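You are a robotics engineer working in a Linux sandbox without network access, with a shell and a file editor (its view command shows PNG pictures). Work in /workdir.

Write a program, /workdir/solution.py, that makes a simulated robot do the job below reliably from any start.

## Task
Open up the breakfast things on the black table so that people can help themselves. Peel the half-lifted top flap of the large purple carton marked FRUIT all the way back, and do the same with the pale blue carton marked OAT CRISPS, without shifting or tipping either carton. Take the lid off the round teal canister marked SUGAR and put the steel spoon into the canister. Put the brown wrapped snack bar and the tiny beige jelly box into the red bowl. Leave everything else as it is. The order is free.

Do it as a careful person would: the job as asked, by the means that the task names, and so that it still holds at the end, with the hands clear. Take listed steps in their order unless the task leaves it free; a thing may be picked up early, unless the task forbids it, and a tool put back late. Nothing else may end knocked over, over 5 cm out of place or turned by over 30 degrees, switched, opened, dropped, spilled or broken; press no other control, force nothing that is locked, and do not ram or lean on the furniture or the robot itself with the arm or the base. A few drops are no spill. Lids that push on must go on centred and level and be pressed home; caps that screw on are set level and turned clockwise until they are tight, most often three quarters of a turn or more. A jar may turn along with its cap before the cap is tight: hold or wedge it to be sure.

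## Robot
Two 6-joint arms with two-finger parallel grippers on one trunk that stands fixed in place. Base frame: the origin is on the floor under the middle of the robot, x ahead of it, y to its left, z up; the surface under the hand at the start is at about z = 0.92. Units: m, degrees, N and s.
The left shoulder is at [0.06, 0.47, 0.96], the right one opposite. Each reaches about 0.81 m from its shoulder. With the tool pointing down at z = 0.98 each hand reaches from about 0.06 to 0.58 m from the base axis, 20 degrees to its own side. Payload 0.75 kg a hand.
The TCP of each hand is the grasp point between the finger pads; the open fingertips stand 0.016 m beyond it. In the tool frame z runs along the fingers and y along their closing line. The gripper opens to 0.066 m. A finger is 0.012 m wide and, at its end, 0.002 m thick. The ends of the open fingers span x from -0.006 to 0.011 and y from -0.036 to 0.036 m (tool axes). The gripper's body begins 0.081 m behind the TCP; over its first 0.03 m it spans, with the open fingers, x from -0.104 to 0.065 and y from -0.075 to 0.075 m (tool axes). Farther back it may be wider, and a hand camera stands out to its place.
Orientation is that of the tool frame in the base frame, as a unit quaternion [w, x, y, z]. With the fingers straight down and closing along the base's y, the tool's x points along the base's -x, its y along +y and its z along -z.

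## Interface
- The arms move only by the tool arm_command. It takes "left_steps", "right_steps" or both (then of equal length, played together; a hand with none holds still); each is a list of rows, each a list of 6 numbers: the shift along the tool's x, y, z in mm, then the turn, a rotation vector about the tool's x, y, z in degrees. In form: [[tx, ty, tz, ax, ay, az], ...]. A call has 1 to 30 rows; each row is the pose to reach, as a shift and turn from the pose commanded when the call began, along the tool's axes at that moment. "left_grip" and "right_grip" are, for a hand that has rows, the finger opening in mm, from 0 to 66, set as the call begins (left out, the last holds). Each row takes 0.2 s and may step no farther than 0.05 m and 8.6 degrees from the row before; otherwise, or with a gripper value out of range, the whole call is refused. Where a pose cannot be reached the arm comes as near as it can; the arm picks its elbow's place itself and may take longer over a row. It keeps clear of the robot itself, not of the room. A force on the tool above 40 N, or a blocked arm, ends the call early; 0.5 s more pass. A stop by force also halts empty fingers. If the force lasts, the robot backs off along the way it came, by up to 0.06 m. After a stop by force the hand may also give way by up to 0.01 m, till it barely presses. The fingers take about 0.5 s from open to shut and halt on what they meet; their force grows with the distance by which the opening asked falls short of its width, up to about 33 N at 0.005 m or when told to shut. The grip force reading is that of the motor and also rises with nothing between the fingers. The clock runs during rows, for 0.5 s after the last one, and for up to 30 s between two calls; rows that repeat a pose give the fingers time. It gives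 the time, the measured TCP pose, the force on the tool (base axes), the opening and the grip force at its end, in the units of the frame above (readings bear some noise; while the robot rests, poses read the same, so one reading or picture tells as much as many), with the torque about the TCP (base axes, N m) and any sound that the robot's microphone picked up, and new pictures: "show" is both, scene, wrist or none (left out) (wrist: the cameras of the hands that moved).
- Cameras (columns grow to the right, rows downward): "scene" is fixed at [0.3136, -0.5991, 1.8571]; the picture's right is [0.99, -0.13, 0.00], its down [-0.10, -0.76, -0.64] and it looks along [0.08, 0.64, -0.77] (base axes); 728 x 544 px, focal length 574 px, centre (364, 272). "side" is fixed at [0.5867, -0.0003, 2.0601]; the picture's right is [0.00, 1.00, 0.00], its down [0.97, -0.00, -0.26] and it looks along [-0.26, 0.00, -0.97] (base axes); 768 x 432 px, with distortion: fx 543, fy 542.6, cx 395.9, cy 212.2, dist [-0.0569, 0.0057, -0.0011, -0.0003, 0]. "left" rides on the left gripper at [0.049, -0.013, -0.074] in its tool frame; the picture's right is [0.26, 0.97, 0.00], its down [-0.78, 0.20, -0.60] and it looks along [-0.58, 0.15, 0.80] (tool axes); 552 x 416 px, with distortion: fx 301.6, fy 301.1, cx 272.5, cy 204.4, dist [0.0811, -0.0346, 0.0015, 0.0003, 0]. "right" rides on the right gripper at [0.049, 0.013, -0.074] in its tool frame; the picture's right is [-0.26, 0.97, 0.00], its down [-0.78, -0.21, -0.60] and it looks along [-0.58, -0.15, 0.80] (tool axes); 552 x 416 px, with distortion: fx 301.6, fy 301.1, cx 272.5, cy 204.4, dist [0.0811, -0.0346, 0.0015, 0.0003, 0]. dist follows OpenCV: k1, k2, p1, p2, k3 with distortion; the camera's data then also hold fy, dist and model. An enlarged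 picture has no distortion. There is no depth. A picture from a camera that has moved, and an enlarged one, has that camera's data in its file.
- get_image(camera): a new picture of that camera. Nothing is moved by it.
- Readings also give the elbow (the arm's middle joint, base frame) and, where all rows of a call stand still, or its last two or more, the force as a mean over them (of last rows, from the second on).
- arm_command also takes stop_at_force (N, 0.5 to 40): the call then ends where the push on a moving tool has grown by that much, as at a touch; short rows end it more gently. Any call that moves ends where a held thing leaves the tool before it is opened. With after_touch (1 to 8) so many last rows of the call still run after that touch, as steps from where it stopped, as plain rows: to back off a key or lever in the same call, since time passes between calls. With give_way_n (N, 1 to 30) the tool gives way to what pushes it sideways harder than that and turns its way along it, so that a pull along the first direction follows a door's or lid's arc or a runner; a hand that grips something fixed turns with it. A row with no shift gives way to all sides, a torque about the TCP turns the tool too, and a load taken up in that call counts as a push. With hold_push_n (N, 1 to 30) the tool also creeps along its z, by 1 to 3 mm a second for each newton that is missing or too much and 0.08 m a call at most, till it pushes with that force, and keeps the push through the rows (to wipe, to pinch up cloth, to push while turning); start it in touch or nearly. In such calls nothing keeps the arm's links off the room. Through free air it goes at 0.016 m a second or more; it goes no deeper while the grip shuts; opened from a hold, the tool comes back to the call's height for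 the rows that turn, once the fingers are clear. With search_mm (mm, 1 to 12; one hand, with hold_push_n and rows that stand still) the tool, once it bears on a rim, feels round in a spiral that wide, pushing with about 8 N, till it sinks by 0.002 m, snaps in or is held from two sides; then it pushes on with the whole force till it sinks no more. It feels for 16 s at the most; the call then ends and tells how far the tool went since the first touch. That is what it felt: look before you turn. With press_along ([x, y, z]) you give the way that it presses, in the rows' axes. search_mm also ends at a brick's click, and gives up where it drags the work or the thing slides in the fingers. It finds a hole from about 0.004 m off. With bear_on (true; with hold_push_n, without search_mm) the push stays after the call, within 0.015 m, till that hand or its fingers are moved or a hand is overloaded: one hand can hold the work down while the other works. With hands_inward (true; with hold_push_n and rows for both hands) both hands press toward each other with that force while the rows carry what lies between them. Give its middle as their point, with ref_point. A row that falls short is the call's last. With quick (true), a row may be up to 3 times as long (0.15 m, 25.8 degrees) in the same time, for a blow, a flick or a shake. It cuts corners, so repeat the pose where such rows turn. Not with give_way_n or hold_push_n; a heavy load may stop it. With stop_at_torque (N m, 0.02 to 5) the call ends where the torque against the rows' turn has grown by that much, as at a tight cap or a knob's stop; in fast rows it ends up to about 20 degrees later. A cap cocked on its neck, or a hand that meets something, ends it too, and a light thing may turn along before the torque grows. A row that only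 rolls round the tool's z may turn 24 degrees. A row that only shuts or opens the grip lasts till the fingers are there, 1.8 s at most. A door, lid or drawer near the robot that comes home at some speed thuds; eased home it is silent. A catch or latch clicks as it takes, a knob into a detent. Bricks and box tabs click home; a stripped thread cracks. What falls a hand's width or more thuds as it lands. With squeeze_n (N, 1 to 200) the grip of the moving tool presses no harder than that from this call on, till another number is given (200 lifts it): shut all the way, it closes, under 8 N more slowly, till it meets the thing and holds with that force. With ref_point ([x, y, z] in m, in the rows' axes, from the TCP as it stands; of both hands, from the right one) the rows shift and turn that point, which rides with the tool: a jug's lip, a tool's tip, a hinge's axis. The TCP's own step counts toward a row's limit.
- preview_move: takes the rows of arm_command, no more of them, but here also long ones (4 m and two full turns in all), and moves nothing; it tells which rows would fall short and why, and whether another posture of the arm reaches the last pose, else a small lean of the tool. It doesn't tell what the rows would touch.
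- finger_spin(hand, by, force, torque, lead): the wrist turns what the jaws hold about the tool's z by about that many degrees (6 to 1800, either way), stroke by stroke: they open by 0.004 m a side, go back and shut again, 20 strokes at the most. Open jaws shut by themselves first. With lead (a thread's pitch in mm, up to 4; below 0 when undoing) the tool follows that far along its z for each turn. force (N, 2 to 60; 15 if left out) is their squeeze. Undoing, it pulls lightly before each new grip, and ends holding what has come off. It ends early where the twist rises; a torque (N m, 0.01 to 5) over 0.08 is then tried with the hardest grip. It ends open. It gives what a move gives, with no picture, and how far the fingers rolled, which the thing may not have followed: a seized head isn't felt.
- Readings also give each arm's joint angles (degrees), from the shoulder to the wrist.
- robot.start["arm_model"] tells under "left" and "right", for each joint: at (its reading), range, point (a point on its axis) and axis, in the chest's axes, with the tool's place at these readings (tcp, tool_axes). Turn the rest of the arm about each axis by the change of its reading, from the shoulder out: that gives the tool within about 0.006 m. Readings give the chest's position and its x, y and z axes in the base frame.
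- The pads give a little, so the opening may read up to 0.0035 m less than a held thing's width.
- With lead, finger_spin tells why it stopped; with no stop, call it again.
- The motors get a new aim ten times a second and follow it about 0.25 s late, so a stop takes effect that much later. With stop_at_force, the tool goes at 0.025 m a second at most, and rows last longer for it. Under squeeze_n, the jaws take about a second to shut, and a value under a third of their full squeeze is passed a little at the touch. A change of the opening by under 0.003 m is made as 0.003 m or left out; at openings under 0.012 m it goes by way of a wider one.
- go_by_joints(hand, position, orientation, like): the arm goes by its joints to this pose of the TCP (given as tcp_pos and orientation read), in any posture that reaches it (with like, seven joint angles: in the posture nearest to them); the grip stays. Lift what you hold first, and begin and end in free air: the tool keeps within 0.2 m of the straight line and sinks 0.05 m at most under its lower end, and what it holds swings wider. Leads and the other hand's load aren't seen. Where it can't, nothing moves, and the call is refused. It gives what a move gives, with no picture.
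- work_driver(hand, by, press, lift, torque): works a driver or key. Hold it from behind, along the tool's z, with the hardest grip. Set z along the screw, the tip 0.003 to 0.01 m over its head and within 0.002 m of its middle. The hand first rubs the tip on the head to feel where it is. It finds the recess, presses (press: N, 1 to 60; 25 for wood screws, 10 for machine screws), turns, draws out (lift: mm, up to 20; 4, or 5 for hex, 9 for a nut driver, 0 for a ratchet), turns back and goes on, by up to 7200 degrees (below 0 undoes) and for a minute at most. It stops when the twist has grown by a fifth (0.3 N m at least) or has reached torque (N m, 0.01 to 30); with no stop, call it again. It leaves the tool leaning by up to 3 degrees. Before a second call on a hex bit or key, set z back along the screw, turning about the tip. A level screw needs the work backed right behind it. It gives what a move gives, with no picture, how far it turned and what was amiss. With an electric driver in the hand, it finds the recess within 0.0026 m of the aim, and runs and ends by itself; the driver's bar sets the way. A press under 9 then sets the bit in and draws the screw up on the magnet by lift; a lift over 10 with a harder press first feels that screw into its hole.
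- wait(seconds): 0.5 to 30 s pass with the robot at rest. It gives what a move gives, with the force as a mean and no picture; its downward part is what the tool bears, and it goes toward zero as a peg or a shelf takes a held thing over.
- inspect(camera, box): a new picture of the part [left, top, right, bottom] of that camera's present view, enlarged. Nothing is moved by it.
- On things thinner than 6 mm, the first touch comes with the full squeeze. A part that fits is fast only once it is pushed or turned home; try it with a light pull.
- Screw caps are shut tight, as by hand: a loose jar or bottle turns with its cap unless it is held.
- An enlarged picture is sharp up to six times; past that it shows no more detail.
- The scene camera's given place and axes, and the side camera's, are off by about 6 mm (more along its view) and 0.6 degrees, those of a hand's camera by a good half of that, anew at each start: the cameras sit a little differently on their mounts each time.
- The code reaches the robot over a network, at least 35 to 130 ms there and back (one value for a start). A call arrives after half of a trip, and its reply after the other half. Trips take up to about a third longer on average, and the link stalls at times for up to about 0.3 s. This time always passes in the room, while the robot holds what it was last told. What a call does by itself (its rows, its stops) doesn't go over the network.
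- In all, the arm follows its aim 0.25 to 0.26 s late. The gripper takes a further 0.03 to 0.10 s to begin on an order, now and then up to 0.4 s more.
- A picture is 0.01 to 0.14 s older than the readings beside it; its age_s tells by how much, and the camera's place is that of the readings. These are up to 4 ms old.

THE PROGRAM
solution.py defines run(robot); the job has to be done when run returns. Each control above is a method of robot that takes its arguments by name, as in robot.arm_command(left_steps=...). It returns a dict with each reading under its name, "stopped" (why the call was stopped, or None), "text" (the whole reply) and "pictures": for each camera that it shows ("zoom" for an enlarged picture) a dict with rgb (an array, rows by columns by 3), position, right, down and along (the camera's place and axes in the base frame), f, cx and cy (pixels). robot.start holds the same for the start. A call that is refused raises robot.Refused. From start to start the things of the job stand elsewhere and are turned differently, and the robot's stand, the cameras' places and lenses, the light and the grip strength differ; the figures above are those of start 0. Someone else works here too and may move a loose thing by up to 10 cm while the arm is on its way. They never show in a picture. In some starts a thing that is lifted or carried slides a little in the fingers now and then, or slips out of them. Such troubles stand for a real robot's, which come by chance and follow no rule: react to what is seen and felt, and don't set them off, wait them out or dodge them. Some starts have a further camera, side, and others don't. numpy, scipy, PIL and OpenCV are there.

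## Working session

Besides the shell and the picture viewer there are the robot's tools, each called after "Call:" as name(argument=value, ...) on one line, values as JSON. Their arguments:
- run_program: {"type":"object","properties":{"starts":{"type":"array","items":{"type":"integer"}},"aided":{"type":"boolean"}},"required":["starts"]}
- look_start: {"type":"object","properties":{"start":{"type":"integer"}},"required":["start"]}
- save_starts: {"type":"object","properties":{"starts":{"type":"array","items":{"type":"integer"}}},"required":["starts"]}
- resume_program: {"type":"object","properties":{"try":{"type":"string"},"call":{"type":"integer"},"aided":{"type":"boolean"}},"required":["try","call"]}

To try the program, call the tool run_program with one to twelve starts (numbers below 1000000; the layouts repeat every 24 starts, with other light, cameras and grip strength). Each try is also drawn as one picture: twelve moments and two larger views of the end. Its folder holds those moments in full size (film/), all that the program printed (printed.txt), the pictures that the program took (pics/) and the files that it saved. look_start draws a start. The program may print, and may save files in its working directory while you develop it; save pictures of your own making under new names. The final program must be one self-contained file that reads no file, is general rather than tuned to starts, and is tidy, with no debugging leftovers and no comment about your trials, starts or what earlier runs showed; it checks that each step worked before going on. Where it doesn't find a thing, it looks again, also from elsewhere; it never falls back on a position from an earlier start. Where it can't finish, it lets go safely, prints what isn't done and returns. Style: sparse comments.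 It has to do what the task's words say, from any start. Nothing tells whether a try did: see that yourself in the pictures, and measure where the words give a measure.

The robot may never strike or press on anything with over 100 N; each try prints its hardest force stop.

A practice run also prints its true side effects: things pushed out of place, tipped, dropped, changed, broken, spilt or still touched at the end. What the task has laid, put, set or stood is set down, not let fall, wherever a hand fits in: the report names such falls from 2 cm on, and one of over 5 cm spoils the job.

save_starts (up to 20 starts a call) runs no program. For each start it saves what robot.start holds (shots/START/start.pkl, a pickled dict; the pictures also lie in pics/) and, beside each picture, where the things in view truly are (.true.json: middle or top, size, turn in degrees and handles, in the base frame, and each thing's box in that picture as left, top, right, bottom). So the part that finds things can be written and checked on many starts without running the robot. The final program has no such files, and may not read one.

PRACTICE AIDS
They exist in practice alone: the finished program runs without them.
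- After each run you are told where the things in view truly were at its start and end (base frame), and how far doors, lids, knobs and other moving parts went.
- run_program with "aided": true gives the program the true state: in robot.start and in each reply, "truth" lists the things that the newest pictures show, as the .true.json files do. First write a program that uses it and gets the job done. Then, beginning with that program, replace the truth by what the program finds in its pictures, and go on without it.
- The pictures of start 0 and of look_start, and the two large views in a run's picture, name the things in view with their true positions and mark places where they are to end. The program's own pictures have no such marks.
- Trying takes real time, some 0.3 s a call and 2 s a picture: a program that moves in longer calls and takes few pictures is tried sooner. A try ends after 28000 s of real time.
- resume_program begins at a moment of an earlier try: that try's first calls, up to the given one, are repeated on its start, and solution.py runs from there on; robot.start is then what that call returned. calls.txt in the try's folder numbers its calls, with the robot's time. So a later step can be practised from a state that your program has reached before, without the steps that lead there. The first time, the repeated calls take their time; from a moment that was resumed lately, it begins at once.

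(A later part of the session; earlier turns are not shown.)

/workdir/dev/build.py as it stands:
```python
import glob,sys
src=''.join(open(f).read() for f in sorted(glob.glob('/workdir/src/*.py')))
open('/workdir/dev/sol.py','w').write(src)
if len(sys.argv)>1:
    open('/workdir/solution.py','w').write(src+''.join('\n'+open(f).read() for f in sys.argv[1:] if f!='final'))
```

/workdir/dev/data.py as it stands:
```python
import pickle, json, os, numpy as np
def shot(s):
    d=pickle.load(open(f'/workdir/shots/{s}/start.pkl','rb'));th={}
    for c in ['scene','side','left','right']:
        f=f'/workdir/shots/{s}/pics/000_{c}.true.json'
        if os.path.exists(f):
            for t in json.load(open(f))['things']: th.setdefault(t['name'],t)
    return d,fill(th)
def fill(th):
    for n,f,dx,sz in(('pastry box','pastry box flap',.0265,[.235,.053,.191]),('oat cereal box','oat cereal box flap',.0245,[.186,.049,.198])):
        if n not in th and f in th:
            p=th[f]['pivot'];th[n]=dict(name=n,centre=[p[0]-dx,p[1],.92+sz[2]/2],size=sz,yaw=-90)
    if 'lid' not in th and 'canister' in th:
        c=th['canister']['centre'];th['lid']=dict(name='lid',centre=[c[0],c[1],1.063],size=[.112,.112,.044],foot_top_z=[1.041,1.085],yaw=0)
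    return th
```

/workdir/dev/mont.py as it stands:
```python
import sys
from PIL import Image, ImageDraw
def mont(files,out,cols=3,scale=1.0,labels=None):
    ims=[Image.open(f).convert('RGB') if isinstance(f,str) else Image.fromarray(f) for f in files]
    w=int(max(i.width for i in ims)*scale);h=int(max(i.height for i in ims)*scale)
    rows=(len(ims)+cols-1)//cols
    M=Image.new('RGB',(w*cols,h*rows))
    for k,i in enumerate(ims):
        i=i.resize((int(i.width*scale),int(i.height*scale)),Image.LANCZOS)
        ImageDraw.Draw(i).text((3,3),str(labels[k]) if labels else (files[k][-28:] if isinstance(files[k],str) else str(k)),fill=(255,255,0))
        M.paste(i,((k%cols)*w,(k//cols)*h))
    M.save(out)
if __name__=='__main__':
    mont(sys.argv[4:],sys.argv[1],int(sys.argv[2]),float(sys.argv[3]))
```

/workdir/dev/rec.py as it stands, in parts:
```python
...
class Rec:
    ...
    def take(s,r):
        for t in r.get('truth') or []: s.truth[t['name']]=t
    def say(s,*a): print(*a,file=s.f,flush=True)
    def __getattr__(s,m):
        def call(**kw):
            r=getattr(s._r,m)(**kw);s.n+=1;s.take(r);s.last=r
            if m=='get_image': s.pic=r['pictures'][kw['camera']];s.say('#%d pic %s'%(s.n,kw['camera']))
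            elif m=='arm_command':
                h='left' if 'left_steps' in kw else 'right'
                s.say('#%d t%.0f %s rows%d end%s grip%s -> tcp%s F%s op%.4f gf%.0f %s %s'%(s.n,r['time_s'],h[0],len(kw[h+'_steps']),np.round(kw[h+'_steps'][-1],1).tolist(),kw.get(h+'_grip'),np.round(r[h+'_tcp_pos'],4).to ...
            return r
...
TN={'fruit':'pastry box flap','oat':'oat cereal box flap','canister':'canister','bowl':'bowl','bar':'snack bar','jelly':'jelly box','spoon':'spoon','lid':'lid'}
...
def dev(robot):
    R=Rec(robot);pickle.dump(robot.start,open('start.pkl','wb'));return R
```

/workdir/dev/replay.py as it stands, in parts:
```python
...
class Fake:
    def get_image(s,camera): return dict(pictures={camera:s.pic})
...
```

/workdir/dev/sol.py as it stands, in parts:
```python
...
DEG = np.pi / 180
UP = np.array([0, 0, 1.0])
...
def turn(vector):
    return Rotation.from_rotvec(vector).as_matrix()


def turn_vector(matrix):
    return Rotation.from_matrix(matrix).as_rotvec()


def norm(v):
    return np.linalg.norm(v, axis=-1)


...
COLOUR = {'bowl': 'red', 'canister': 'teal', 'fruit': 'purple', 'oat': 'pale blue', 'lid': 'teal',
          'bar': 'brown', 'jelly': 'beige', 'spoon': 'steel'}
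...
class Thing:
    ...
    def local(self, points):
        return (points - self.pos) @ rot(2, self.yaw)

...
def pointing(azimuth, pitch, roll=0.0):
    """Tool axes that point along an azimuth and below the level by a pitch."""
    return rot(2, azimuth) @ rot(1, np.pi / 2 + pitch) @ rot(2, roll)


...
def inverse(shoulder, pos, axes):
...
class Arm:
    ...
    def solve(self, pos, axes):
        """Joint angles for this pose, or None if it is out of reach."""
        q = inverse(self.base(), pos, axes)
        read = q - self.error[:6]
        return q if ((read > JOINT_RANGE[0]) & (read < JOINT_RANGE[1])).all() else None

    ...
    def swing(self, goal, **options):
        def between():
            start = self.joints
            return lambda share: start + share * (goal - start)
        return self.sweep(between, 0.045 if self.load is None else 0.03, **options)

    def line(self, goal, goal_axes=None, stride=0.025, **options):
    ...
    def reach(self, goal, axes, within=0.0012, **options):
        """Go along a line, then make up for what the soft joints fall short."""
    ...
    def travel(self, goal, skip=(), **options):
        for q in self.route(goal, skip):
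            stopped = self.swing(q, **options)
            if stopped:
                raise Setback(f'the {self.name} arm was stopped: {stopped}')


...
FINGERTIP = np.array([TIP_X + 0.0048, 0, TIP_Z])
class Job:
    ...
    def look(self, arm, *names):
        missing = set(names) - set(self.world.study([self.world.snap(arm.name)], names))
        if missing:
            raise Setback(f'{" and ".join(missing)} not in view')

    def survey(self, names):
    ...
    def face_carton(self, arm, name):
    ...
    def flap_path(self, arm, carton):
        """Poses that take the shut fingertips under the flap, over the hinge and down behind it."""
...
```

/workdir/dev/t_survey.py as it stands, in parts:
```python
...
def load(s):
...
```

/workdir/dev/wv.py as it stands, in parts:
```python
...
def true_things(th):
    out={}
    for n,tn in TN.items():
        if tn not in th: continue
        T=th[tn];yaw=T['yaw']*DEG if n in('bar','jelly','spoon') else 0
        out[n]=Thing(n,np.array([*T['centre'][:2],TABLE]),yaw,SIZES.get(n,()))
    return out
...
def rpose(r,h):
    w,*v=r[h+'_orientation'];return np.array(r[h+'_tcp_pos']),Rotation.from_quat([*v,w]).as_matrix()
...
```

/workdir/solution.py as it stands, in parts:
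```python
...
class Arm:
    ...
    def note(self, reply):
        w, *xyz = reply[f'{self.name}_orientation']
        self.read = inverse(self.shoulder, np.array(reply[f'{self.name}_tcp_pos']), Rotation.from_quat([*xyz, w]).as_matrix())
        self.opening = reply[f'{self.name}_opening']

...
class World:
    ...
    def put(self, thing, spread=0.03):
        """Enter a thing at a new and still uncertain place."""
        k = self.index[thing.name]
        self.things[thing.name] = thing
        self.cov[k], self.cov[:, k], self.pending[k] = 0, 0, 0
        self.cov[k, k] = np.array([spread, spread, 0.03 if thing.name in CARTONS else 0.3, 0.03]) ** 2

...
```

Call:
run_program(starts=[48,69], aided=true)

```text
start 48: the program ran to its end; ended at 75 s after 55 calls; force stops 0; side effects: pastry box tipped; pastry pack tipped; pastry pack tipped; pastry pack tipped; pastry pack tipped; oat box tipped; picture: runs/010_start48/film.png
truly, at the start (base frame, m): pastry box flap middle [0.552, 0.208, 1.13], turned to 39.6 degrees (shut 0.0, open 170.0); oat cereal box flap middle [0.552, -0.042, 1.135], turned to 39.8 degrees (shut 0.0, open 170.0); canister middle [0.386, 0.162, 0.987], turned 76.0 degrees; spoon middle [0.343, 0.324, 0.929], turned 164.0 degrees; snack bar middle [0.341, -0.225, 0.931], turned 60.0 degrees; bowl middle [0.364, -0.055, 0.946], turned 172.0 degrees; jelly box middle [0.565, -0.3, 0.945], turned -176.0 degrees; lid middle [0.386, 0.162, 1.063], turned 76.0 degrees; sponge middle [0.57, -0.495, 0.936]; pastry pack middle [0.539, 0.262, 0.994], turned -90.0 degrees; raisin box middle [0.347, -0.788, 0.987], turned 0.0 degrees; pastry pack middle [0.561, 0.262, 0.994], turned -90.0 degrees; camera power brick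 middle [0.595, 0.385, 0.935], turned -90.0 degrees; pastry box middle [0.55, 0.208, 1.015], turned -90.0 degrees; shortbread box middle [0.583, -0.675, 0.957], turned -87.0 degrees; can of soup middle [0.478, -0.79, 0.975], turned -70.0 degrees
truly, at the end (base frame, m): pastry box flap middle [0.796, 0.208, 0.927], turned to 78.7 degrees (shut 0.0, open 170.0); oat cereal box flap middle [0.791, -0.042, 0.942], turned to 43.1 degrees (shut 0.0, open 170.0); canister middle [0.386, 0.162, 0.987], turned 76.0 degrees; spoon middle [0.343, 0.324, 0.929], turned 164.0 degrees; snack bar middle [0.341, -0.225, 0.931], turned 60.0 degrees; bowl middle [0.364, -0.055, 0.946], turned 172.0 degrees; jelly box middle [0.565, -0.3, 0.945], turned -176.0 degrees; lid middle [0.386, 0.162, 1.063], turned 76.0 degrees; sponge middle [0.57, -0.495, 0.936]; raisin box middle [0.347, -0.788, 0.987], turned 0.0 degrees; camera power brick middle [0.595, 0.385, 0.935], turned -90.0 degrees; shortbread box middle [0.583, -0.675, 0.957], turned -87.0 degrees; can of soup middle [0.478, -0.79, 0.975], turned -70.0 degrees; right table drawer middle [0.425, -0.58, 0.781], slid to 0.0 (shut 0.0, open 0.33); camera mains cord middle [0.416, 0.474, 0.761]
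truly, parts that move: pastry box flap turns from 0 (shut) to 170 (open) degrees: 39.6 at the start, 29.2 to 78.7 on the way, 78.7 at the end; oat cereal box flap turns from 0 (shut) to 170 (open) degrees: 39.8 at the start, 34.8 to 51.7 on the way, 43.1 at the end; right table drawer slides from 0 (shut) to 330 (open) mm: 0 at the start, 0 to 0 on the way, 0 at the end; left table drawer slides from 0 (shut) to 330 (open) mm: 0 at the start, 0 to 0 on the way, 0 at the end

start 69: the program ran to its end; ended at 76 s after 51 calls; force stops 0; side effects: oat box flap was not taken as far as it goes; picture: runs/010_start69/film.png
truly, at the start (base frame, m): pastry box flap middle [0.602, 0.149, 1.13], turned to 39.6 degrees (shut 0.0, open 170.0); oat cereal box flap middle [0.602, -0.101, 1.135], turned to 39.8 degrees (shut 0.0, open 170.0); canister middle [0.385, 0.081, 0.987], turned 176.0 degrees; spoon middle [0.4, 0.25, 0.929], turned 153.0 degrees; snack bar middle [0.397, -0.324, 0.931], turned 137.0 degrees; bowl middle [0.446, -0.09, 0.946], turned -167.0 degrees; jelly box middle [0.671, -0.203, 0.945], turned 8.0 degrees; sponge middle [0.62, -0.545, 0.936]; lid middle [0.385, 0.081, 1.063], turned 176.0 degrees; raisin box middle [0.397, -0.838, 0.987], turned 0.0 degrees; pastry pack middle [0.589, 0.203, 0.994], turned -90.0 degrees; camera power brick middle [0.645, 0.335, 0.935], turned -90.0 degrees; camera mains cord middle [0.466, 0.424, 0.761]; right table drawer middle [0.475, -0.63, 0.781], slid to 0.0 (shut 0.0, open 0.33)
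truly, at the end (base frame, m): pastry box flap middle [0.656, 0.149, 1.118], turned to 168.4 degrees (shut 0.0, open 170.0); oat cereal box flap middle [0.685, -0.103, 1.12], turned to 22.6 degrees (shut 0.0, open 170.0); canister middle [0.385, 0.081, 0.987], turned 176.0 degrees; spoon middle [0.4, 0.25, 0.929], turned 153.0 degrees; snack bar middle [0.397, -0.324, 0.931], turned 137.0 degrees; bowl middle [0.446, -0.09, 0.946], turned -167.0 degrees; jelly box middle [0.671, -0.203, 0.945], turned 7.0 degrees; sponge middle [0.62, -0.545, 0.936]; raisin box middle [0.397, -0.838, 0.987], turned 0.0 degrees; lid middle [0.385, 0.081, 1.063], turned 176.0 degrees; pastry pack middle [0.589, 0.203, 0.994], turned -90.0 degrees; camera mains cord middle [0.466, 0.424, 0.761]; right table drawer middle [0.475, -0.63, 0.781], slid to 0.0 (shut 0.0, open 0.33); camera power brick middle [0.645, 0.335, 0.935], turned -90.0 degrees
truly, parts that move: pastry box flap turns from 0 (shut) to 170 (open) degrees: 39.6 at the start, 39.6 to 168.4 on the way, 168.4 at the end; oat cereal box flap turns from 0 (shut) to 170 (open) degrees: 39.8 at the start, 22.6 to 50.3 on the way, 22.6 at the end; right table drawer slides from 0 (shut) to 330 (open) mm: 0 at the start, 0 to 0 on the way, 0 at the end; left table drawer slides from 0 (shut) to 330 (open) mm: 0 at the start, 0 to 0 on the way, 0 at the end
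```

```bash
cd /workdir && sed -n '17,200p' runs/010_start48/dev.txt | cut -c1-175; grep study runs/010_start69/dev.txt; python3 dev/replay.py 4 .7 48 69
```

```text
  study16 ['canister', 'oat', 'fruit', 'jelly', 'bowl', 'spoon', 'bar'] found ['bowl', 'canister', 'fruit', 'oat', 'bar', 'jelly', 'spoon'] :: bowl 6,-3/0 | canister 4,-2/0 | 
#17 t29 l rows8 end[-68.1, -190.6, -148.7, 8.1, -34.5, 29.4] grip66.0 -> tcp[0.3674, 0.284, 1.3066] F[-10.0, 8.0, -17.0] op0.0660 gf0  
#18 pic left
  study18 ['fruit'] found ['fruit'] :: fruit 3,-1/-0 fl39(40) piv[0.577, 0.208, 1.111] cpu0.1
#19 t32 l rows12 end[-19.4, -15.5, 196.7, -21.7, -24.3, -19.8] grip0.0 -> tcp[0.4708, 0.2066, 1.1565] F[1.0, -1.0, 7.0] op0.0000 gf26  
#20 t34 l rows3 end[2.4, 4.5, 31.6, -0.2, 0.4, 0.8] gripNone -> tcp[0.495, 0.2103, 1.1344] F[-11.0, 8.0, -5.0] op0.0000 gf26  
#21 t34 l rows2 end[-4.6, 1.2, -0.4, 0.2, -0.3, -0.5] gripNone -> tcp[0.4982, 0.2118, 1.1354] F[-8.0, 7.0, -6.0] op0.0000 gf26  
#22 t35 l rows2 end[-2.2, -0.4, -2.7, 0.1, -0.2, -0.5] gripNone -> tcp[0.4987, 0.2107, 1.1379] F[-4.0, 4.0, -3.0] op0.0000 gf26  
#23 t37 l rows3 end[-14.6, 0.9, 28.7, -0.2, -0.1, -0.1] gripNone -> tcp[0.5281, 0.2128, 1.1404] F[-13.0, 9.0, -5.0] op0.0000 gf26  
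#24 t38 l rows2 end[2.5, -1.6, 4.6, -0.3, 0.2, 0.1] gripNone -> tcp[0.5332, 0.2113, 1.1361] F[-13.0, 10.0, -6.0] op0.0000 gf26  
#25 t38 l rows2 end[-18.5, 0.4, 0.0, 0.2, 0.1, 0.1] gripNone -> tcp[0.5416, 0.2108, 1.1528] F[-12.0, 9.0, -6.0] op0.0000 gf26  
#26 t40 l rows2 end[-15.3, 0.5, 10.6, 0.1, 3.2, 0.0] gripNone -> tcp[0.5586, 0.2105, 1.1612] F[-15.0, 11.0, -9.0] op0.0000 gf25  
#27 t40 l rows2 end[-10.5, 0.4, 14.4, 0.2, 3.7, 0.3] gripNone -> tcp[0.5782, 0.2095, 1.1626] F[-17.0, 12.0, -11.0] op0.0000 gf25  
#28 t42 l rows2 end[-3.8, 1.1, 16.1, 0.3, 3.6, 0.0] gripNone -> tcp[0.5935, 0.211, 1.1541] F[-20.0, 12.0, -13.0] op0.0000 gf26  
#29 t42 l rows2 end[-0.5, -0.5, 16.1, -0.0, 2.7, 0.1] gripNone -> tcp[0.6057, 0.2094, 1.1441] F[-18.0, 12.0, -10.0] op0.0000 gf26  
#30 t44 l rows2 end[3.4, 1.0, 9.2, -0.3, 0.0, -0.1] gripNone -> tcp[0.6098, 0.2098, 1.1386] F[1.0, -1.0, 6.0] op0.0000 gf26  
#31 t44 l rows2 end[2.3, 0.7, 2.5, -0.0, 0.2, 0.2] gripNone -> tcp[0.6112, 0.2117, 1.1356] F[1.0, -2.0, 4.0] op0.0000 gf26  
#32 t45 l rows2 end[1.0, -1.2, -0.6, 0.1, -0.0, 0.1] gripNone -> tcp[0.6112, 0.2115, 1.1336] F[6.0, -3.0, 8.0] op0.0000 gf26  
#33 t46 l rows2 end[-0.4, -0.9, -2.0, 0.2, -0.2, 0.1] gripNone -> tcp[0.6101, 0.2108, 1.1337] F[-20.0, 14.0, -12.0] op0.0000 gf26  
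#34 t48 l rows4 end[-36.0, 1.2, -55.9, 0.4, -0.4, 0.1] gripNone -> tcp[0.5957, 0.2121, 1.2] F[-20.0, 14.0, -17.0] op0.0000 gf26  
#35 t50 l rows7 end[79.2, 66.6, -232.3, 19.0, 11.4, 21.4] grip66.0 -> tcp[0.3812, 0.2784, 1.2991] F[12.0, -8.0, 16.0] op0.0659 gf0  
#36 pic left
  study36 ['fruit'] found ['fruit'] :: fruit -185,-2/-0 fl170(79) piv[0.767, 0.208, 0.92] cpu0.1
#37 t52 l rows8 end[215.7, 122.2, 27.5, -6.9, 34.3, -27.7] gripNone -> tcp[0.2998, 0.4683, 1.1583] F[11.0, -2.0, 7.0] op0.0659 gf0  
#38 t56 r rows15 end[-58.3, 380.0, -16.6, -10.9, -58.3, -17.3] grip66.0 -> tcp[0.359, -0.0925, 1.1734] F[1.0, 2.0, 8.0] op0.0660 gf0  
#39 pic right
  study39 ['oat'] found ['oat'] :: oat 3,0/0 fl39(40) piv[0.574, -0.042, 1.118] cpu0.1
#40 t57 r rows4 end[-45.5, -42.2, 85.2, -3.8, -3.3, -2.5] grip0.0 -> tcp[0.4619, -0.0994, 1.1631] F[-10.0, -11.0, -7.0] op0.0000 gf26  
#41 t58 r rows3 end[-3.4, -1.7, 28.9, 0.0, -0.6, 0.3] gripNone -> tcp[0.488, -0.0897, 1.1518] F[-13.0, -12.0, -6.0] op0.0000 gf26  
#42 t60 r rows3 end[-12.3, -13.8, 27.8, 0.3, -0.3, -0.2] gripNone -> tcp[0.522, -0.0892, 1.1489] F[-13.0, -12.0, -6.0] op0.0000 gf26  
#43 t61 r rows2 end[-19.4, -6.1, 0.8, 0.2, -0.1, 0.3] gripNone -> tcp[0.5342, -0.09, 1.169] F[-14.0, -13.0, -9.0] op0.0000 gf26  
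#44 t62 r rows2 end[-10.6, -7.8, 9.7, 0.7, 2.3, 0.3] gripNone -> tcp[0.5492, -0.0908, 1.1736] F[-15.0, -15.0, -11.0] op0.0000 gf26  
#45 t62 r rows2 end[-9.4, -8.7, 13.7, 0.4, 1.8, -0.3] gripNone -> tcp[0.5675, -0.092, 1.1752] F[-18.0, -15.0, -12.0] op0.0000 gf26  
#46 t64 r rows2 end[-2.5, -7.5, 16.9, 0.3, 1.7, 0.2] gripNone -> tcp[0.5856, -0.093, 1.1694] F[-20.0, -17.0, -14.0] op0.0000 gf26  
#47 t64 r rows2 end[5.3, -4.5, 16.5, 0.1, 1.8, 0.1] gripNone -> tcp[0.5992, -0.0937, 1.1544] F[-22.0, -18.0, -15.0] op0.0000 gf26  
#48 t65 r rows2 end[4.4, 0.0, 6.0, -0.0, -0.2, -0.1] gripNone -> tcp[0.6017, -0.0923, 1.1488] F[2.0, 3.0, 7.0] op0.0000 gf26  
#49 t66 r rows2 end[1.5, -0.3, 0.4, -0.1, 0.1, -0.0] gripNone -> tcp[0.602, -0.092, 1.1461] F[8.0, 7.0, 9.0] op0.0000 gf26  
#50 t67 r rows2 end[-0.5, -0.5, -1.4, -0.2, -0.1, 0.0] gripNone -> tcp[0.6034, -0.0919, 1.1345] F[-4.0, -4.0, -5.0] op0.0000 gf26  
#51 t68 r rows2 end[-9.1, -0.1, -9.3, 0.1, -0.9, 0.1] gripNone -> tcp[0.6031, -0.0931, 1.1403] F[-7.0, -5.0, -10.0] op0.0000 gf25  
#52 t70 r rows4 end[-44.4, -2.7, -54.8, 0.8, -0.5, 1.4] gripNone -> tcp[0.5831, -0.1062, 1.2204] F[-9.0, -8.0, -6.0] op0.0000 gf26  
#53 t72 r rows7 end[158.6, 96.1, -142.1, 0.0, -1.9, 0.8] grip66.0 -> tcp[0.3578, -0.0837, 1.1564] F[8.0, 16.0, 7.0] op0.0660 gf0  
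#54 pic right
  study54 ['oat'] found ['oat'] :: oat -195,2/0 fl170(43) piv[0.772, -0.042, 0.92] cpu0.1
#55 t75 r rows15 end[89.6, -353.5, -156.2, 15.9, 56.2, 19.6] gripNone -> tcp[0.3115, -0.4825, 1.1606] F[2.0, 2.0, -8.0] op0.0660 gf0  
  study16 ['canister', 'jelly', 'bar', 'spoon', 'fruit', 'oat', 'bowl'] found ['bowl', 'canister', 'fruit', 'oat', 'bar', 'jelly', 'spoon'] :: bowl 4,-2/0 | canister 2,-2/0 | fruit 1,-2/-0 fl39(40) piv[0.627, 0.149, 1.111] | oat 2,0/-0 fl40(40) piv[0.624, -0.101, 1.118] | bar 3,1/0 | jelly 2,1/-1 | spoon 2,-2/0 cpu6.6
  study18 ['fruit'] found ['fruit'] :: fruit 2,-2/-0 fl40(40) piv[0.627, 0.149, 1.111] cpu0.1
  study31 ['fruit'] found ['fruit'] :: fruit 1,-2/0 fl170(168) piv[0.627, 0.149, 1.111] cpu0.1
  study34 ['oat'] found ['oat'] :: oat 2,0/-0 fl40(40) piv[0.624, -0.101, 1.118] cpu0.1
  study50 ['oat'] found ['oat'] :: oat -78,2/-0 fl170(23) piv[0.705, -0.103, 1.1] cpu0.1
```

View /workdir/view/m.png

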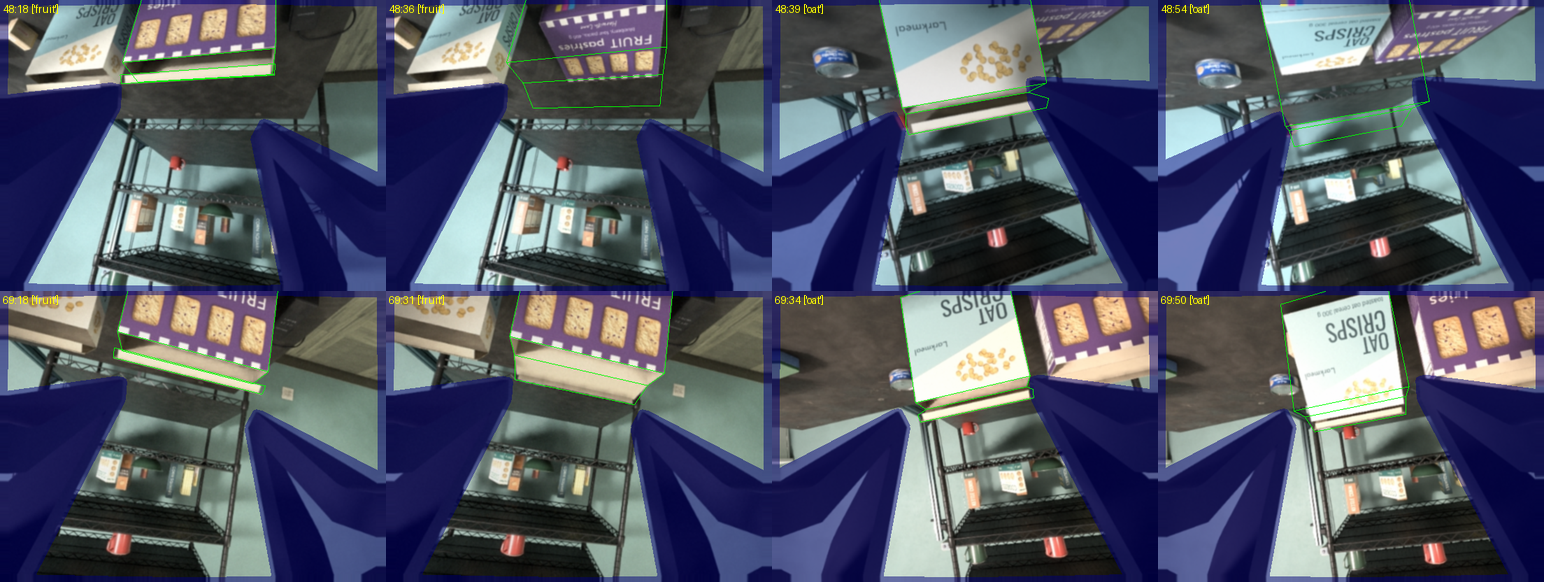

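```bash
cd /workdir && cat > dev/e7.py <<'EOF'
def fl(R,n):
    T=R.truth[TN[n]];return T['now'],np.array(T['pivot'])
def run(robot):
    R=dev(robot);J=Job(R)
    J.survey(COLOUR.keys()-{'lid'})
    for h,n in (('left','fruit'),('right','oat')):
        a=J.arms[h];J.face_carton(a,n);J.look(a,n)
        P=J.flap_path(a,J.things[n]);c=J.things[n];hinge=np.array([c.size[0]/2,0,c.size[2]]);p0=fl(R,n)[1]
        outside=P[0]
        a.travel(a.solve(outside[0] - outside[1][:, 2] * 0.03, outside[1]), grip=0);a.reach(*outside,within=.002)
        bad=False
        for A,B in zip(P,P[1:]):
            m=int(norm(B[0]-A[0])/.004)+1
            for k in range(1,m+1):
                a.line(A[0]+(B[0]-A[0])*k/m,turn(turn_vector(B[1]@A[1].T)*k/m)@A[1])
                R.get_image(camera='scene')
                pos,ax=a.pose;tip=(c.local(pos+ax@FINGERTIP)-hinge)*1000;ang,pv=fl(R,n)
                R.say('@',n,'tip',np.round(tip[[0,2]],1),'flap',ang,'piv',np.round((pv-p0)*1000))
                if pv[0]-p0[0]>.018: bad=True;break
            if bad: break
        R.get_image(camera=h)
        if bad: a.line(outside[0]+UP*.005,outside[1])
        else: a.line(P[-1][0]+UP*.05)
        J.face_carton(a,n);R.get_image(camera=h);R.say('@ after',fl(R,n))
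        a.travel(a.home)
EOF
python3 dev/build.py dev/rec.py dev/e7.py
```

```text
(no output)
```

Call:
run_program(starts=[48], aided=true)

```text
start 48: the program ran to its end; ended at 133 s after 189 calls; force stops 0; side effects: none; picture: runs/011_start48/film.png
truly, at the start (base frame, m): pastry box flap middle [0.552, 0.208, 1.13], turned to 39.6 degrees (shut 0.0, open 170.0); oat cereal box flap middle [0.552, -0.042, 1.135], turned to 39.8 degrees (shut 0.0, open 170.0); canister middle [0.386, 0.162, 0.987], turned 76.0 degrees; spoon middle [0.343, 0.324, 0.929], turned 164.0 degrees; snack bar middle [0.341, -0.225, 0.931], turned 60.0 degrees; bowl middle [0.364, -0.055, 0.946], turned 172.0 degrees; jelly box middle [0.565, -0.3, 0.945], turned -176.0 degrees; lid middle [0.386, 0.162, 1.063], turned 76.0 degrees; sponge middle [0.57, -0.495, 0.936]; pastry pack middle [0.539, 0.262, 0.994], turned -90.0 degrees; raisin box middle [0.347, -0.788, 0.987], turned 0.0 degrees; pastry pack middle [0.561, 0.262, 0.994], turned -90.0 degrees; camera power brick middle [0.595, 0.385, 0.935], turned -90.0 degrees; pastry box middle [0.55, 0.208, 1.015], turned -90.0 degrees; shortbread box middle [0.583, -0.675, 0.957], turned -87.0 degrees; can of soup middle [0.478, -0.79, 0.975], turned -70.0 degrees
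truly, at the end (base frame, m): pastry box flap middle [0.607, 0.208, 1.117], turned to 170.0 degrees (shut 0.0, open 170.0); oat cereal box flap middle [0.605, -0.042, 1.125], turned to 168.9 degrees (shut 0.0, open 170.0); canister middle [0.386, 0.162, 0.987], turned 76.0 degrees; spoon middle [0.343, 0.324, 0.929], turned 164.0 degrees; snack bar middle [0.341, -0.225, 0.931], turned 60.0 degrees; bowl middle [0.364, -0.055, 0.946], turned 172.0 degrees; jelly box middle [0.565, -0.3, 0.945], turned -176.0 degrees; lid middle [0.386, 0.162, 1.063], turned 76.0 degrees; sponge middle [0.57, -0.495, 0.936]; raisin box middle [0.347, -0.788, 0.987], turned 0.0 degrees; pastry pack middle [0.539, 0.262, 0.994], turned -90.0 degrees; pastry pack middle [0.562, 0.262, 0.994], turned -90.0 degrees; camera power brick middle [0.595, 0.385, 0.935], turned -90.0 degrees; shortbread box middle [0.583, -0.675, 0.957], turned -87.0 degrees; pastry box middle [0.551, 0.208, 1.015], turned -90.0 degrees; can of soup middle [0.478, -0.79, 0.975], turned -70.0 degrees
truly, parts that move: pastry box flap turns from 0 (shut) to 170 (open) degrees: 39.6 at the start, 39.6 to 170 on the way, 170 at the end; oat cereal box flap turns from 0 (shut) to 170 (open) degrees: 39.8 at the start, 39.8 to 170 on the way, 168.9 at the end; right table drawer slides from 0 (shut) to 330 (open) mm: 0 at the start, 0 to 0 on the way, 0 at the end; left table drawer slides from 0 (shut) to 330 (open) mm: 0 at the start, 0 to 0 on the way, 0 at the end
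```

```bash
cd /workdir && grep '^@' runs/011_start48/dev.txt; ls runs/011_start48/pics | grep -v json | tr '\n' ' '
```

```text
@ fruit tip [-68.8  15. ] flap 39.6 piv [0. 0. 0.]
@ fruit tip [-64.1  13.9] flap 39.6 piv [0. 0. 0.]
@ fruit tip [-61.8  13.4] flap 39.6 piv [0. 0. 0.]
@ fruit tip [-57.2  10.7] flap 39.6 piv [0. 0. 0.]
@ fruit tip [-53.1  11.1] flap 39.6 piv [0. 0. 0.]
@ fruit tip [-50.7  11.1] flap 39.7 piv [0. 0. 0.]
@ fruit tip [-46.3  10.5] flap 42.5 piv [0. 0. 0.]
@ fruit tip [-42.5  10.8] flap 46.4 piv [0. 0. 0.]
@ fruit tip [-38.5  10.5] flap 46.5 piv [3. 0. 0.]
@ fruit tip [-34.9  13.9] flap 50.6 piv [4. 0. 0.]
@ fruit tip [-34.7  14.4] flap 51.5 piv [3. 0. 0.]
@ fruit tip [-33.4  19.6] flap 60.8 piv [0. 0. 0.]
@ fruit tip [-31.3  21.6] flap 64.1 piv [0. 0. 0.]
@ fruit tip [-28.   24.1] flap 68.6 piv [0. 0. 0.]
@ fruit tip [-27.2  25.1] flap 70.5 piv [0. 0. 0.]
@ fruit tip [-23.6  28.4] flap 76.0 piv [0. 0. 0.]
@ fruit tip [-21.   30.9] flap 80.2 piv [0. 0. 0.]
@ fruit tip [-17.6  31.6] flap 84.1 piv [0. 0. 0.]
@ fruit tip [-14.   34.7] flap 90.0 piv [0. 0. 0.]
@ fruit tip [-12.1  35.7] flap 92.7 piv [0. 0. 0.]
@ fruit tip [-8.1 35. ] flap 96.3 piv [0. 0. 0.]
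@ fruit tip [-4.2 36. ] flap 101.5 piv [0. 0. 0.]
@ fruit tip [-0.5 36.2] flap 105.9 piv [0. 0. 0.]
@ fruit tip [ 2.8 36.2] flap 110.0 piv [0. 0. 0.]
@ fruit tip [ 4.9 36.3] flap 113.0 piv [0. 0. 0.]
@ fruit tip [ 8.2 35.9] flap 117.0 piv [0. 0. 0.]
@ fruit tip [13.8 34.2] flap 123.9 piv [0. 0. 0.]
@ fruit tip [16.2 32.4] flap 126.1 piv [0. 0. 0.]
@ fruit tip [18.1 31.1] flap 128.3 piv [0. 0. 0.]
@ fruit tip [21.6 29.1] flap 132.7 piv [0. 0. 0.]
@ fruit tip [24.3 27.9] flap 135.8 piv [0. 0. 0.]
@ fruit tip [26.5 25.6] flap 139.1 piv [0. 0. 0.]
@ fruit tip [30.2 23.1] flap 143.7 piv [0. 0. 0.]
@ fruit tip [30.9 21.8] flap 146.5 piv [0. 0. 0.]
@ fruit tip [34.8 18.3] flap 153.7 piv [0. 0. 0.]
@ fruit tip [35.9 17.6] flap 155.0 piv [1. 0. 0.]
@ fruit tip [39.5  8.1] flap 170.0 piv [1. 0. 0.]
@ fruit tip [40.1  7.8] flap 170.0 piv [1. 0. 0.]
@ after (170.0, array([0.577, 0.208, 1.111]))
@ oat tip [-67.9  12.4] flap 39.8 piv [0. 0. 0.]
@ oat tip [-65.9  12.4] flap 39.8 piv [0. 0. 0.]
@ oat tip [-62.   11.1] flap 39.8 piv [0. 0. 0.]
@ oat tip [-57.3  13.3] flap 39.8 piv [0. 0. 0.]
@ oat tip [-53.   11.3] flap 39.8 piv [0. 0. 0.]
@ oat tip [-48.9  10.2] flap 39.8 piv [0. 0. 0.]
@ oat tip [-47.5  10.3] flap 39.8 piv [0. 0. 0.]
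@ oat tip [-42.6  10.5] flap 40.6 piv [4. 0. 0.]
@ oat tip [-37.8   9.4] flap 40.7 piv [7. 0. 0.]
@ oat tip [-35.5  13.8] flap 47.6 piv [7. 0. 0.]
@ oat tip [-36.2  16.8] flap 55.1 piv [2. 0. 0.]
@ oat tip [-33.   19.3] flap 62.6 piv [1. 0. 0.]
@ oat tip [-30.7  21.8] flap 67.0 piv [1. 0. 0.]
@ oat tip [-27.5  23. ] flap 70.8 piv [1. 0. 0.]
@ oat tip [-27.2  23.8] flap 71.9 piv [1. 0. 0.]
@ oat tip [-25.   30.1] flap 78.2 piv [1. 0. 0.]
@ oat tip [-21.3  30.6] flap 82.7 piv [1. 0. 0.]
@ oat tip [-17.1  32.2] flap 88.3 piv [1. 0. 0.]
@ oat tip [-13.9  33.1] flap 92.4 piv [1. 0. 0.]
@ oat tip [-11.7  35.4] flap 96.3 piv [1. 0. 0.]
@ oat tip [-7.9 36.4] flap 101.9 piv [1. 0. 0.]
@ oat tip [-4.3 36.2] flap 106.4 piv [1. 0. 0.]
@ oat tip [-1.1 36.2] flap 110.1 piv [1. 0. 0.]
@ oat tip [ 2.1 36.6] flap 114.5 piv [1. 0. 0.]
@ oat tip [ 6.1 35.8] flap 119.5 piv [1. 0. 0.]
@ oat tip [ 9.1 36.1] flap 119.9 piv [3. 0. 0.]
@ oat tip [13.  33.9] flap 127.3 piv [2. 0. 0.]
@ oat tip [15.1 32.9] flap 129.9 piv [2. 0. 0.]
@ oat tip [18.6 31.1] flap 134.4 piv [2. 0. 0.]
@ oat tip [22.  30.2] flap 135.9 piv [4. 0. 0.]
@ oat tip [24.6 28.5] flap 139.2 piv [4. 0. 0.]
@ oat tip [26.7 26.3] flap 143.3 piv [3. 0. 0.]
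@ oat tip [28.9 22.5] flap 149.3 piv [2. 0. 0.]
@ oat tip [33.2 20.3] flap 151.5 piv [4. 0. 0.]
@ oat tip [33.5 18.7] flap 154.4 piv [3. 0. 0.]
@ oat tip [36.7 15.9] flap 159.7 piv [5. 0. 0.]
@ oat tip [38.1  9.7] flap 170.0 piv [4. 0. 0.]
@ oat tip [38.8  9.5] flap 170.0 piv [5. 0. 0.]
@ after (168.9, array([ 0.577, -0.042,  1.118]))
000_left.png 000_right.png 000_scene.png 000_side.png 001_scene.png 002_side.png 004_left.png 006_left.png 009_left.png 013_right.png 015_right.png 017_right.png 022_left.png 029_scene.png 031_scene.png 033_scene.png 035_scene.png 037_scene.png 039_scene.png 041_scene.png 043_scene.png 045_scene.png 047_scene.png 049_scene.png 051_scene.png 053_scene.png 055_scene.png 057_scene.png 059_scene.png 061_scene.png 063_scene.png 065_scene.png 067_scene.png 069_scene.png 071_scene.png 073_scene.png 075_scene.png 077_scene.png 079_scene.png 081_scene.png 083_scene.png 085_scene.png 087_scene.png 089_scene.png 091_scene.png 093_scene.png 095_scene.png 097_scene.png 099_scene.png 101_scene.png 103_scene.png 104_left.png 107_left.png 111_right.png 116_scene.png 118_scene.png 120_scene.png 122_scene.png 124_scene.png 126_scene.png 128_scene.png 130_scene.png 132_scene.png 134_scene.png 136_scene.png 138_scene.png 140_scene.png 142_scene.png 144_scene.png 146_scene.png 148_scene.png 150_scene.png 152_scene.png 154_scene.png 156_scene.png 158_scene.png 160_scene.png 162_scene.png 164_scene.png 166_scene.png 168_scene.png 170_scene.png 172_scene.png 174_scene.png 176_scene.png 178_scene.png 180_scene.png 182_scene.png 184_scene.png 186_scene.png 188_scene.png 190_scene.png 191_right.png 195_right.png 
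```

```bash
cd /workdir
sed -n '47,52p' runs/010_start48/calls.txt | cut -c1-400; ls runs/010_start48 | head -30
```

```text
47 64.5 s arm_command
48 65.4 s arm_command
49 66.4 s arm_command
50 67.4 s arm_command
51 68.3 s arm_command
52 69.5 s arm_command
calls.txt
dev.txt
film
film.png
pics
printed.txt
solution.py
start.pkl
study_016.pkl
study_018.pkl
study_036.pkl
study_039.pkl
study_054.pkl
```

```bash
cd /workdir && python3 - <<'EOF'
p='dev/rec.py';s=open(p).read()
s=s.replace("s.n+=1;s.take(r);s.last=r\n","s.n+=1;s.take(r);s.last=r\n            with open('calls.pkl','ab') as f: pickle.dump((m,kw,{k:v for k,v in r.items() if k not in('pictures',)}),f)\n")
open(p,'w').write(s)
EOF
cat > dev/e8.py <<'EOF'
def run(robot):
    R=dev(robot);J=Job(R);a=J.arms['right']
    rng=np.random.default_rng(0)
    for pos,ax in ((np.array([.6,-.15,1.24]),pointing(.4,35*DEG,np.pi/2)),(np.array([.4,-.3,1.12]),pointing(.4,85*DEG,.3))):
        a.swing(a.solve(pos,ax))
        def step(v):
            p,A=a.pose;a.line(p+np.array(v)/1000)
        for v,n in (([0,0,-2],10),([0,0,2],10),([0,0,-1],12),([0,0,1],4),([0,0,-4],4),([0,0,0],2),([2,0,0],6),([-2,0,0],6),([0,2,0],5),([0,-2,0],5)):
            for _ in range(n): step(v)
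        for k in range(8):
            g=pos+rng.uniform(-.03,.03,3)
            for _ in range(4): a.line(g,ax)
EOF
python3 dev/build.py dev/rec.py dev/e8.py
```

```text
(no output)
```

Call:
run_program(starts=[48], aided=true)

```text
start 48: the program crashed; ended at 0 s after 0 calls; force stops 0; side effects: pastry box flap was not taken as far as it goes; oat box flap was not taken as far as it goes; picture: runs/012_start48/film.png
truly, at the start (base frame, m): pastry box flap middle [0.552, 0.208, 1.13], turned to 39.6 degrees (shut 0.0, open 170.0); oat cereal box flap middle [0.552, -0.042, 1.135], turned to 39.8 degrees (shut 0.0, open 170.0); canister middle [0.386, 0.162, 0.987], turned 76.0 degrees; spoon middle [0.343, 0.324, 0.929], turned 164.0 degrees; snack bar middle [0.341, -0.225, 0.931], turned 60.0 degrees; bowl middle [0.364, -0.055, 0.946], turned 172.0 degrees; jelly box middle [0.565, -0.3, 0.945], turned -176.0 degrees; lid middle [0.386, 0.162, 1.063], turned 76.0 degrees; sponge middle [0.57, -0.495, 0.936]; pastry pack middle [0.539, 0.262, 0.994], turned -90.0 degrees; raisin box middle [0.347, -0.788, 0.987], turned 0.0 degrees; pastry pack middle [0.561, 0.262, 0.994], turned -90.0 degrees; camera power brick middle [0.595, 0.385, 0.935], turned -90.0 degrees; pastry box middle [0.55, 0.208, 1.015], turned -90.0 degrees; shortbread box middle [0.583, -0.675, 0.957], turned -87.0 degrees; can of soup middle [0.478, -0.79, 0.975], turned -70.0 degrees
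truly, at the end (base frame, m): pastry box flap middle [0.552, 0.208, 1.13], turned to 39.6 degrees (shut 0.0, open 170.0); oat cereal box flap middle [0.552, -0.042, 1.135], turned to 39.8 degrees (shut 0.0, open 170.0); canister middle [0.386, 0.162, 0.987], turned 76.0 degrees; spoon middle [0.343, 0.324, 0.929], turned 164.0 degrees; snack bar middle [0.341, -0.225, 0.931], turned 60.0 degrees; bowl middle [0.364, -0.055, 0.946], turned 172.0 degrees; jelly box middle [0.565, -0.3, 0.945], turned -176.0 degrees; lid middle [0.386, 0.162, 1.063], turned 76.0 degrees; sponge middle [0.57, -0.495, 0.936]; pastry pack middle [0.539, 0.262, 0.994], turned -90.0 degrees; raisin box middle [0.347, -0.788, 0.987], turned 0.0 degrees; pastry pack middle [0.561, 0.262, 0.994], turned -90.0 degrees; camera power brick middle [0.595, 0.385, 0.935], turned -90.0 degrees; pastry box middle [0.55, 0.208, 1.015], turned -90.0 degrees; shortbread box middle [0.583, -0.675, 0.957], turned -87.0 degrees; can of soup middle [0.478, -0.79, 0.975], turned -70.0 degrees
truly, parts that move: pastry box flap turns from 0 (shut) to 170 (open) degrees: 39.6 at the start, 39.6 to 39.6 on the way, 39.6 at the end; oat cereal box flap turns from 0 (shut) to 170 (open) degrees: 39.8 at the start, 39.8 to 39.8 on the way, 39.8 at the end
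Traceback (most recent call last):
  File "solution.py", line 1015, in run
    a.swing(a.solve(pos,ax))
    ~~~~~~~^^^^^^^^^^^^^^^^^
  File "solution.py", line 665, in swing
    return self.sweep(between, 0.045 if self.load is None else 0.03, **options)
           ~~~~~~~~~~^^^^^^^^^^^^^^^^^^^^^^^^^^^^^^^^^^^^^^^^^^^^^^^^^^^^^^^^^^
  File "solution.py", line 654, in sweep
    poses = [forward(0, way(share)) for share in np.linspace(0, 1, 25)]
                        ~~~^^^^^^^
  File "solution.py", line 664, in <lambda>
    return lambda share: start + share * (goal - start)
                                          ~~~~~^~~~~~~
TypeError: unsupported operand type(s) for -: 'NoneType' and 'float'
```

```bash
cd /workdir && cat > dev/cmds.py <<'EOF'
from wv import *
def calls(d):
    f=open(d+'/calls.pkl','rb');L=[]
    while True:
        try: L.append(pickle.load(f))
        except EOFError: return L
def track(d,h):
    st=pickle.load(open(d+'/start.pkl','rb'));S_=np.array([.06,.47 if h=='left' else -.47,.96])
    p,R=np.array([.3,S_[1],1.16]),pointing(0,np.pi/2);out=[]
    for n,(m,kw,r) in enumerate(calls(d)):
        if m=='arm_command' and h+'_steps' in kw:
            row=np.array(kw[h+'_steps'][-1]);p,R=p+R@row[:3]/1000,R@turn(row[3:]*DEG)
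            pm,Rm=rpose(r,h);out.append((n+1,p,pm,inverse(S_,p,R),inverse(S_,pm,Rm),r,kw))
    return out
if __name__=='__main__':
    T=track(sys.argv[1],sys.argv[2])
    from PIL import Image,ImageDraw
    im=Image.new('RGB',(1700,1000),'white');D=ImageDraw.Draw(im);N=len(T);a,b=int(sys.argv[3]),int(sys.argv[4]);T=T[a:b]
    for j,k in enumerate((0,1,2,4)):
        c=np.array([t[3][k] for t in T])/DEG;m=np.array([t[4][k] for t in T])/DEG;mid=np.median(m);sc=min(60,115/max(abs(c-mid).max(),abs(m-mid).max()))
        for v,col in((c,'red'),(m,'blue')):
            pts=[(20+i*1660/len(T),125+250*j-(x-mid)*sc) for i,x in enumerate(v)];D.line(pts,fill=col)
            for x,y in pts: D.ellipse([x-2,y-2,x+2,y+2],fill=col)
        D.text((5,250*j+5),f'joint {k}; bar=1deg',fill='black');D.line([(8,250*j+30),(8,250*j+30+sc)],fill='black',width=3)
    im.save('view/m.png')
EOF
python3 dev/cmds.py runs/012_start48 right 1 98
```

```text
Traceback (most recent call last):
  File "/workdir/dev/cmds.py", line 16, in <module>
    T=track(sys.argv[1],sys.argv[2])
  File "/workdir/dev/cmds.py", line 10, in track
    for n,(m,kw,r) in enumerate(calls(d)):
                                ~~~~~^^^
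  File "/workdir/dev/cmds.py", line 3, in calls
    f=open(d+'/calls.pkl','rb');L=[]
FileNotFoundError: [Errno 2] No such file or directory: 'runs/012_start48/calls.pkl'
```

View /workdir/view/m.png

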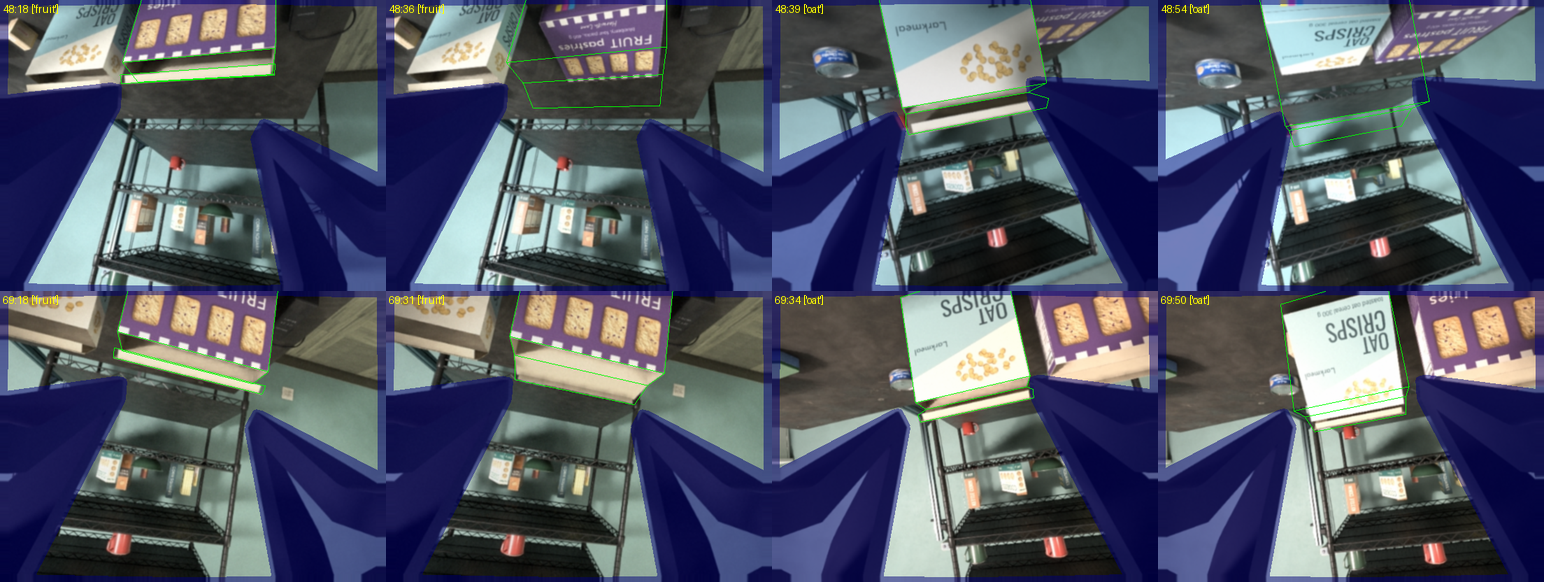

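```bash
cd /workdir && sed -i 's/np.array(\[.6,-.15,1.24\])/np.array([.58,-.17,1.2])/; s/pointing(.4,35\*DEG,np.pi\/2)/pointing(.4,30*DEG,np.pi\/2)/; s/np.array(\[.4,-.3,1.12\])/np.array([.3,-.35,1.12])/' dev/e8.py && sed -i 's/rng.uniform(-.03,.03,3)/rng.uniform(-.02,.02,3)/' dev/e8.py && python3 dev/build.py dev/rec.py dev/e8.py && cat > dev/dry.py <<'EOF'
"""kinematic stand-in: python3 dev/dry.py LAYOUT... runs solution.py with perception stubbed by the truth"""
import sys,os,runpy,tempfile,time,types;sys.path.insert(0,'/workdir/dev')
import numpy as np
from data import shot
from scipy.spatial.transform import Rotation
class Dry:
    class Refused(Exception): pass
    def __init__(s,st,G):
        s.start=st;s.G=G;s.r={k:v for k,v in st.items()};s.n=0;s.rows=0;s.pics=0;s.width=lambda h,g:g
    def get_image(s,camera): s.pics+=1;return dict(pictures={camera:s.start['pictures'][camera]})
    def arm_command(s,**kw):
        s.n+=1;r=dict(s.r,stopped=None,text='')
        for h in('left','right'):
            if h+'_steps' not in kw: continue
            rows=np.array(kw[h+'_steps']);assert 1<=len(rows)<=30,len(rows);s.rows+=len(rows)
            P=np.vstack([[0,0,0],rows[:,:3]]);Q=Rotation.from_rotvec(np.vstack([[0,0,0],rows[:,3:]]),degrees=True)
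            assert np.linalg.norm(np.diff(P,axis=0),axis=1).max()<=50 and np.degrees((Q[:-1].inv()*Q[1:]).magnitude()).max()<=8.6,'row too long'
            w,*v=r[h+'_orientation'];R=Rotation.from_quat([*v,w]);r[h+'_tcp_pos']=r[h+'_tcp_pos']+R.apply(P[-1])/1000
            q=(R*Q[-1]).as_quat();r[h+'_orientation']=[q[3],*q[:3]]
            if h+'_grip' in kw: r[h+'_opening']=s.width(h,kw[h+'_grip']/1000)
        s.r=r;return r
def load(s,path='/workdir/solution.py'):
    m=types.ModuleType('sol_');sys.modules['sol_']=m;exec(compile(open(path).read(),path,'exec'),m.__dict__);G=m.__dict__
    import wv
    st,th=shot(s);T={n:G['Thing'](**vars(t)) for n,t in wv.true_things(th).items()}
    def study(W,views,names,*a,**k):
        for n in names:
            if n not in W.things and n in T: W.put(T[n])
        return [n for n in names if n in W.things]
    G['World'].study=study;G['Arm'].find_lens=lambda *a:None
    return G,Dry(st,G),T
if __name__=='__main__':
    os.chdir(tempfile.mkdtemp())
    for s in map(int,sys.argv[1:]):
        G,R,T=load(s);t0=time.time();G['run'](R);print('layout',s,'calls',R.n,'rows',R.rows,'pics',R.pics,'t%.0f'%(time.time()-t0))
EOF
python3 dev/dry.py 0
```

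```text
layout 0 calls 194 rows 428 pics 0 t1
```

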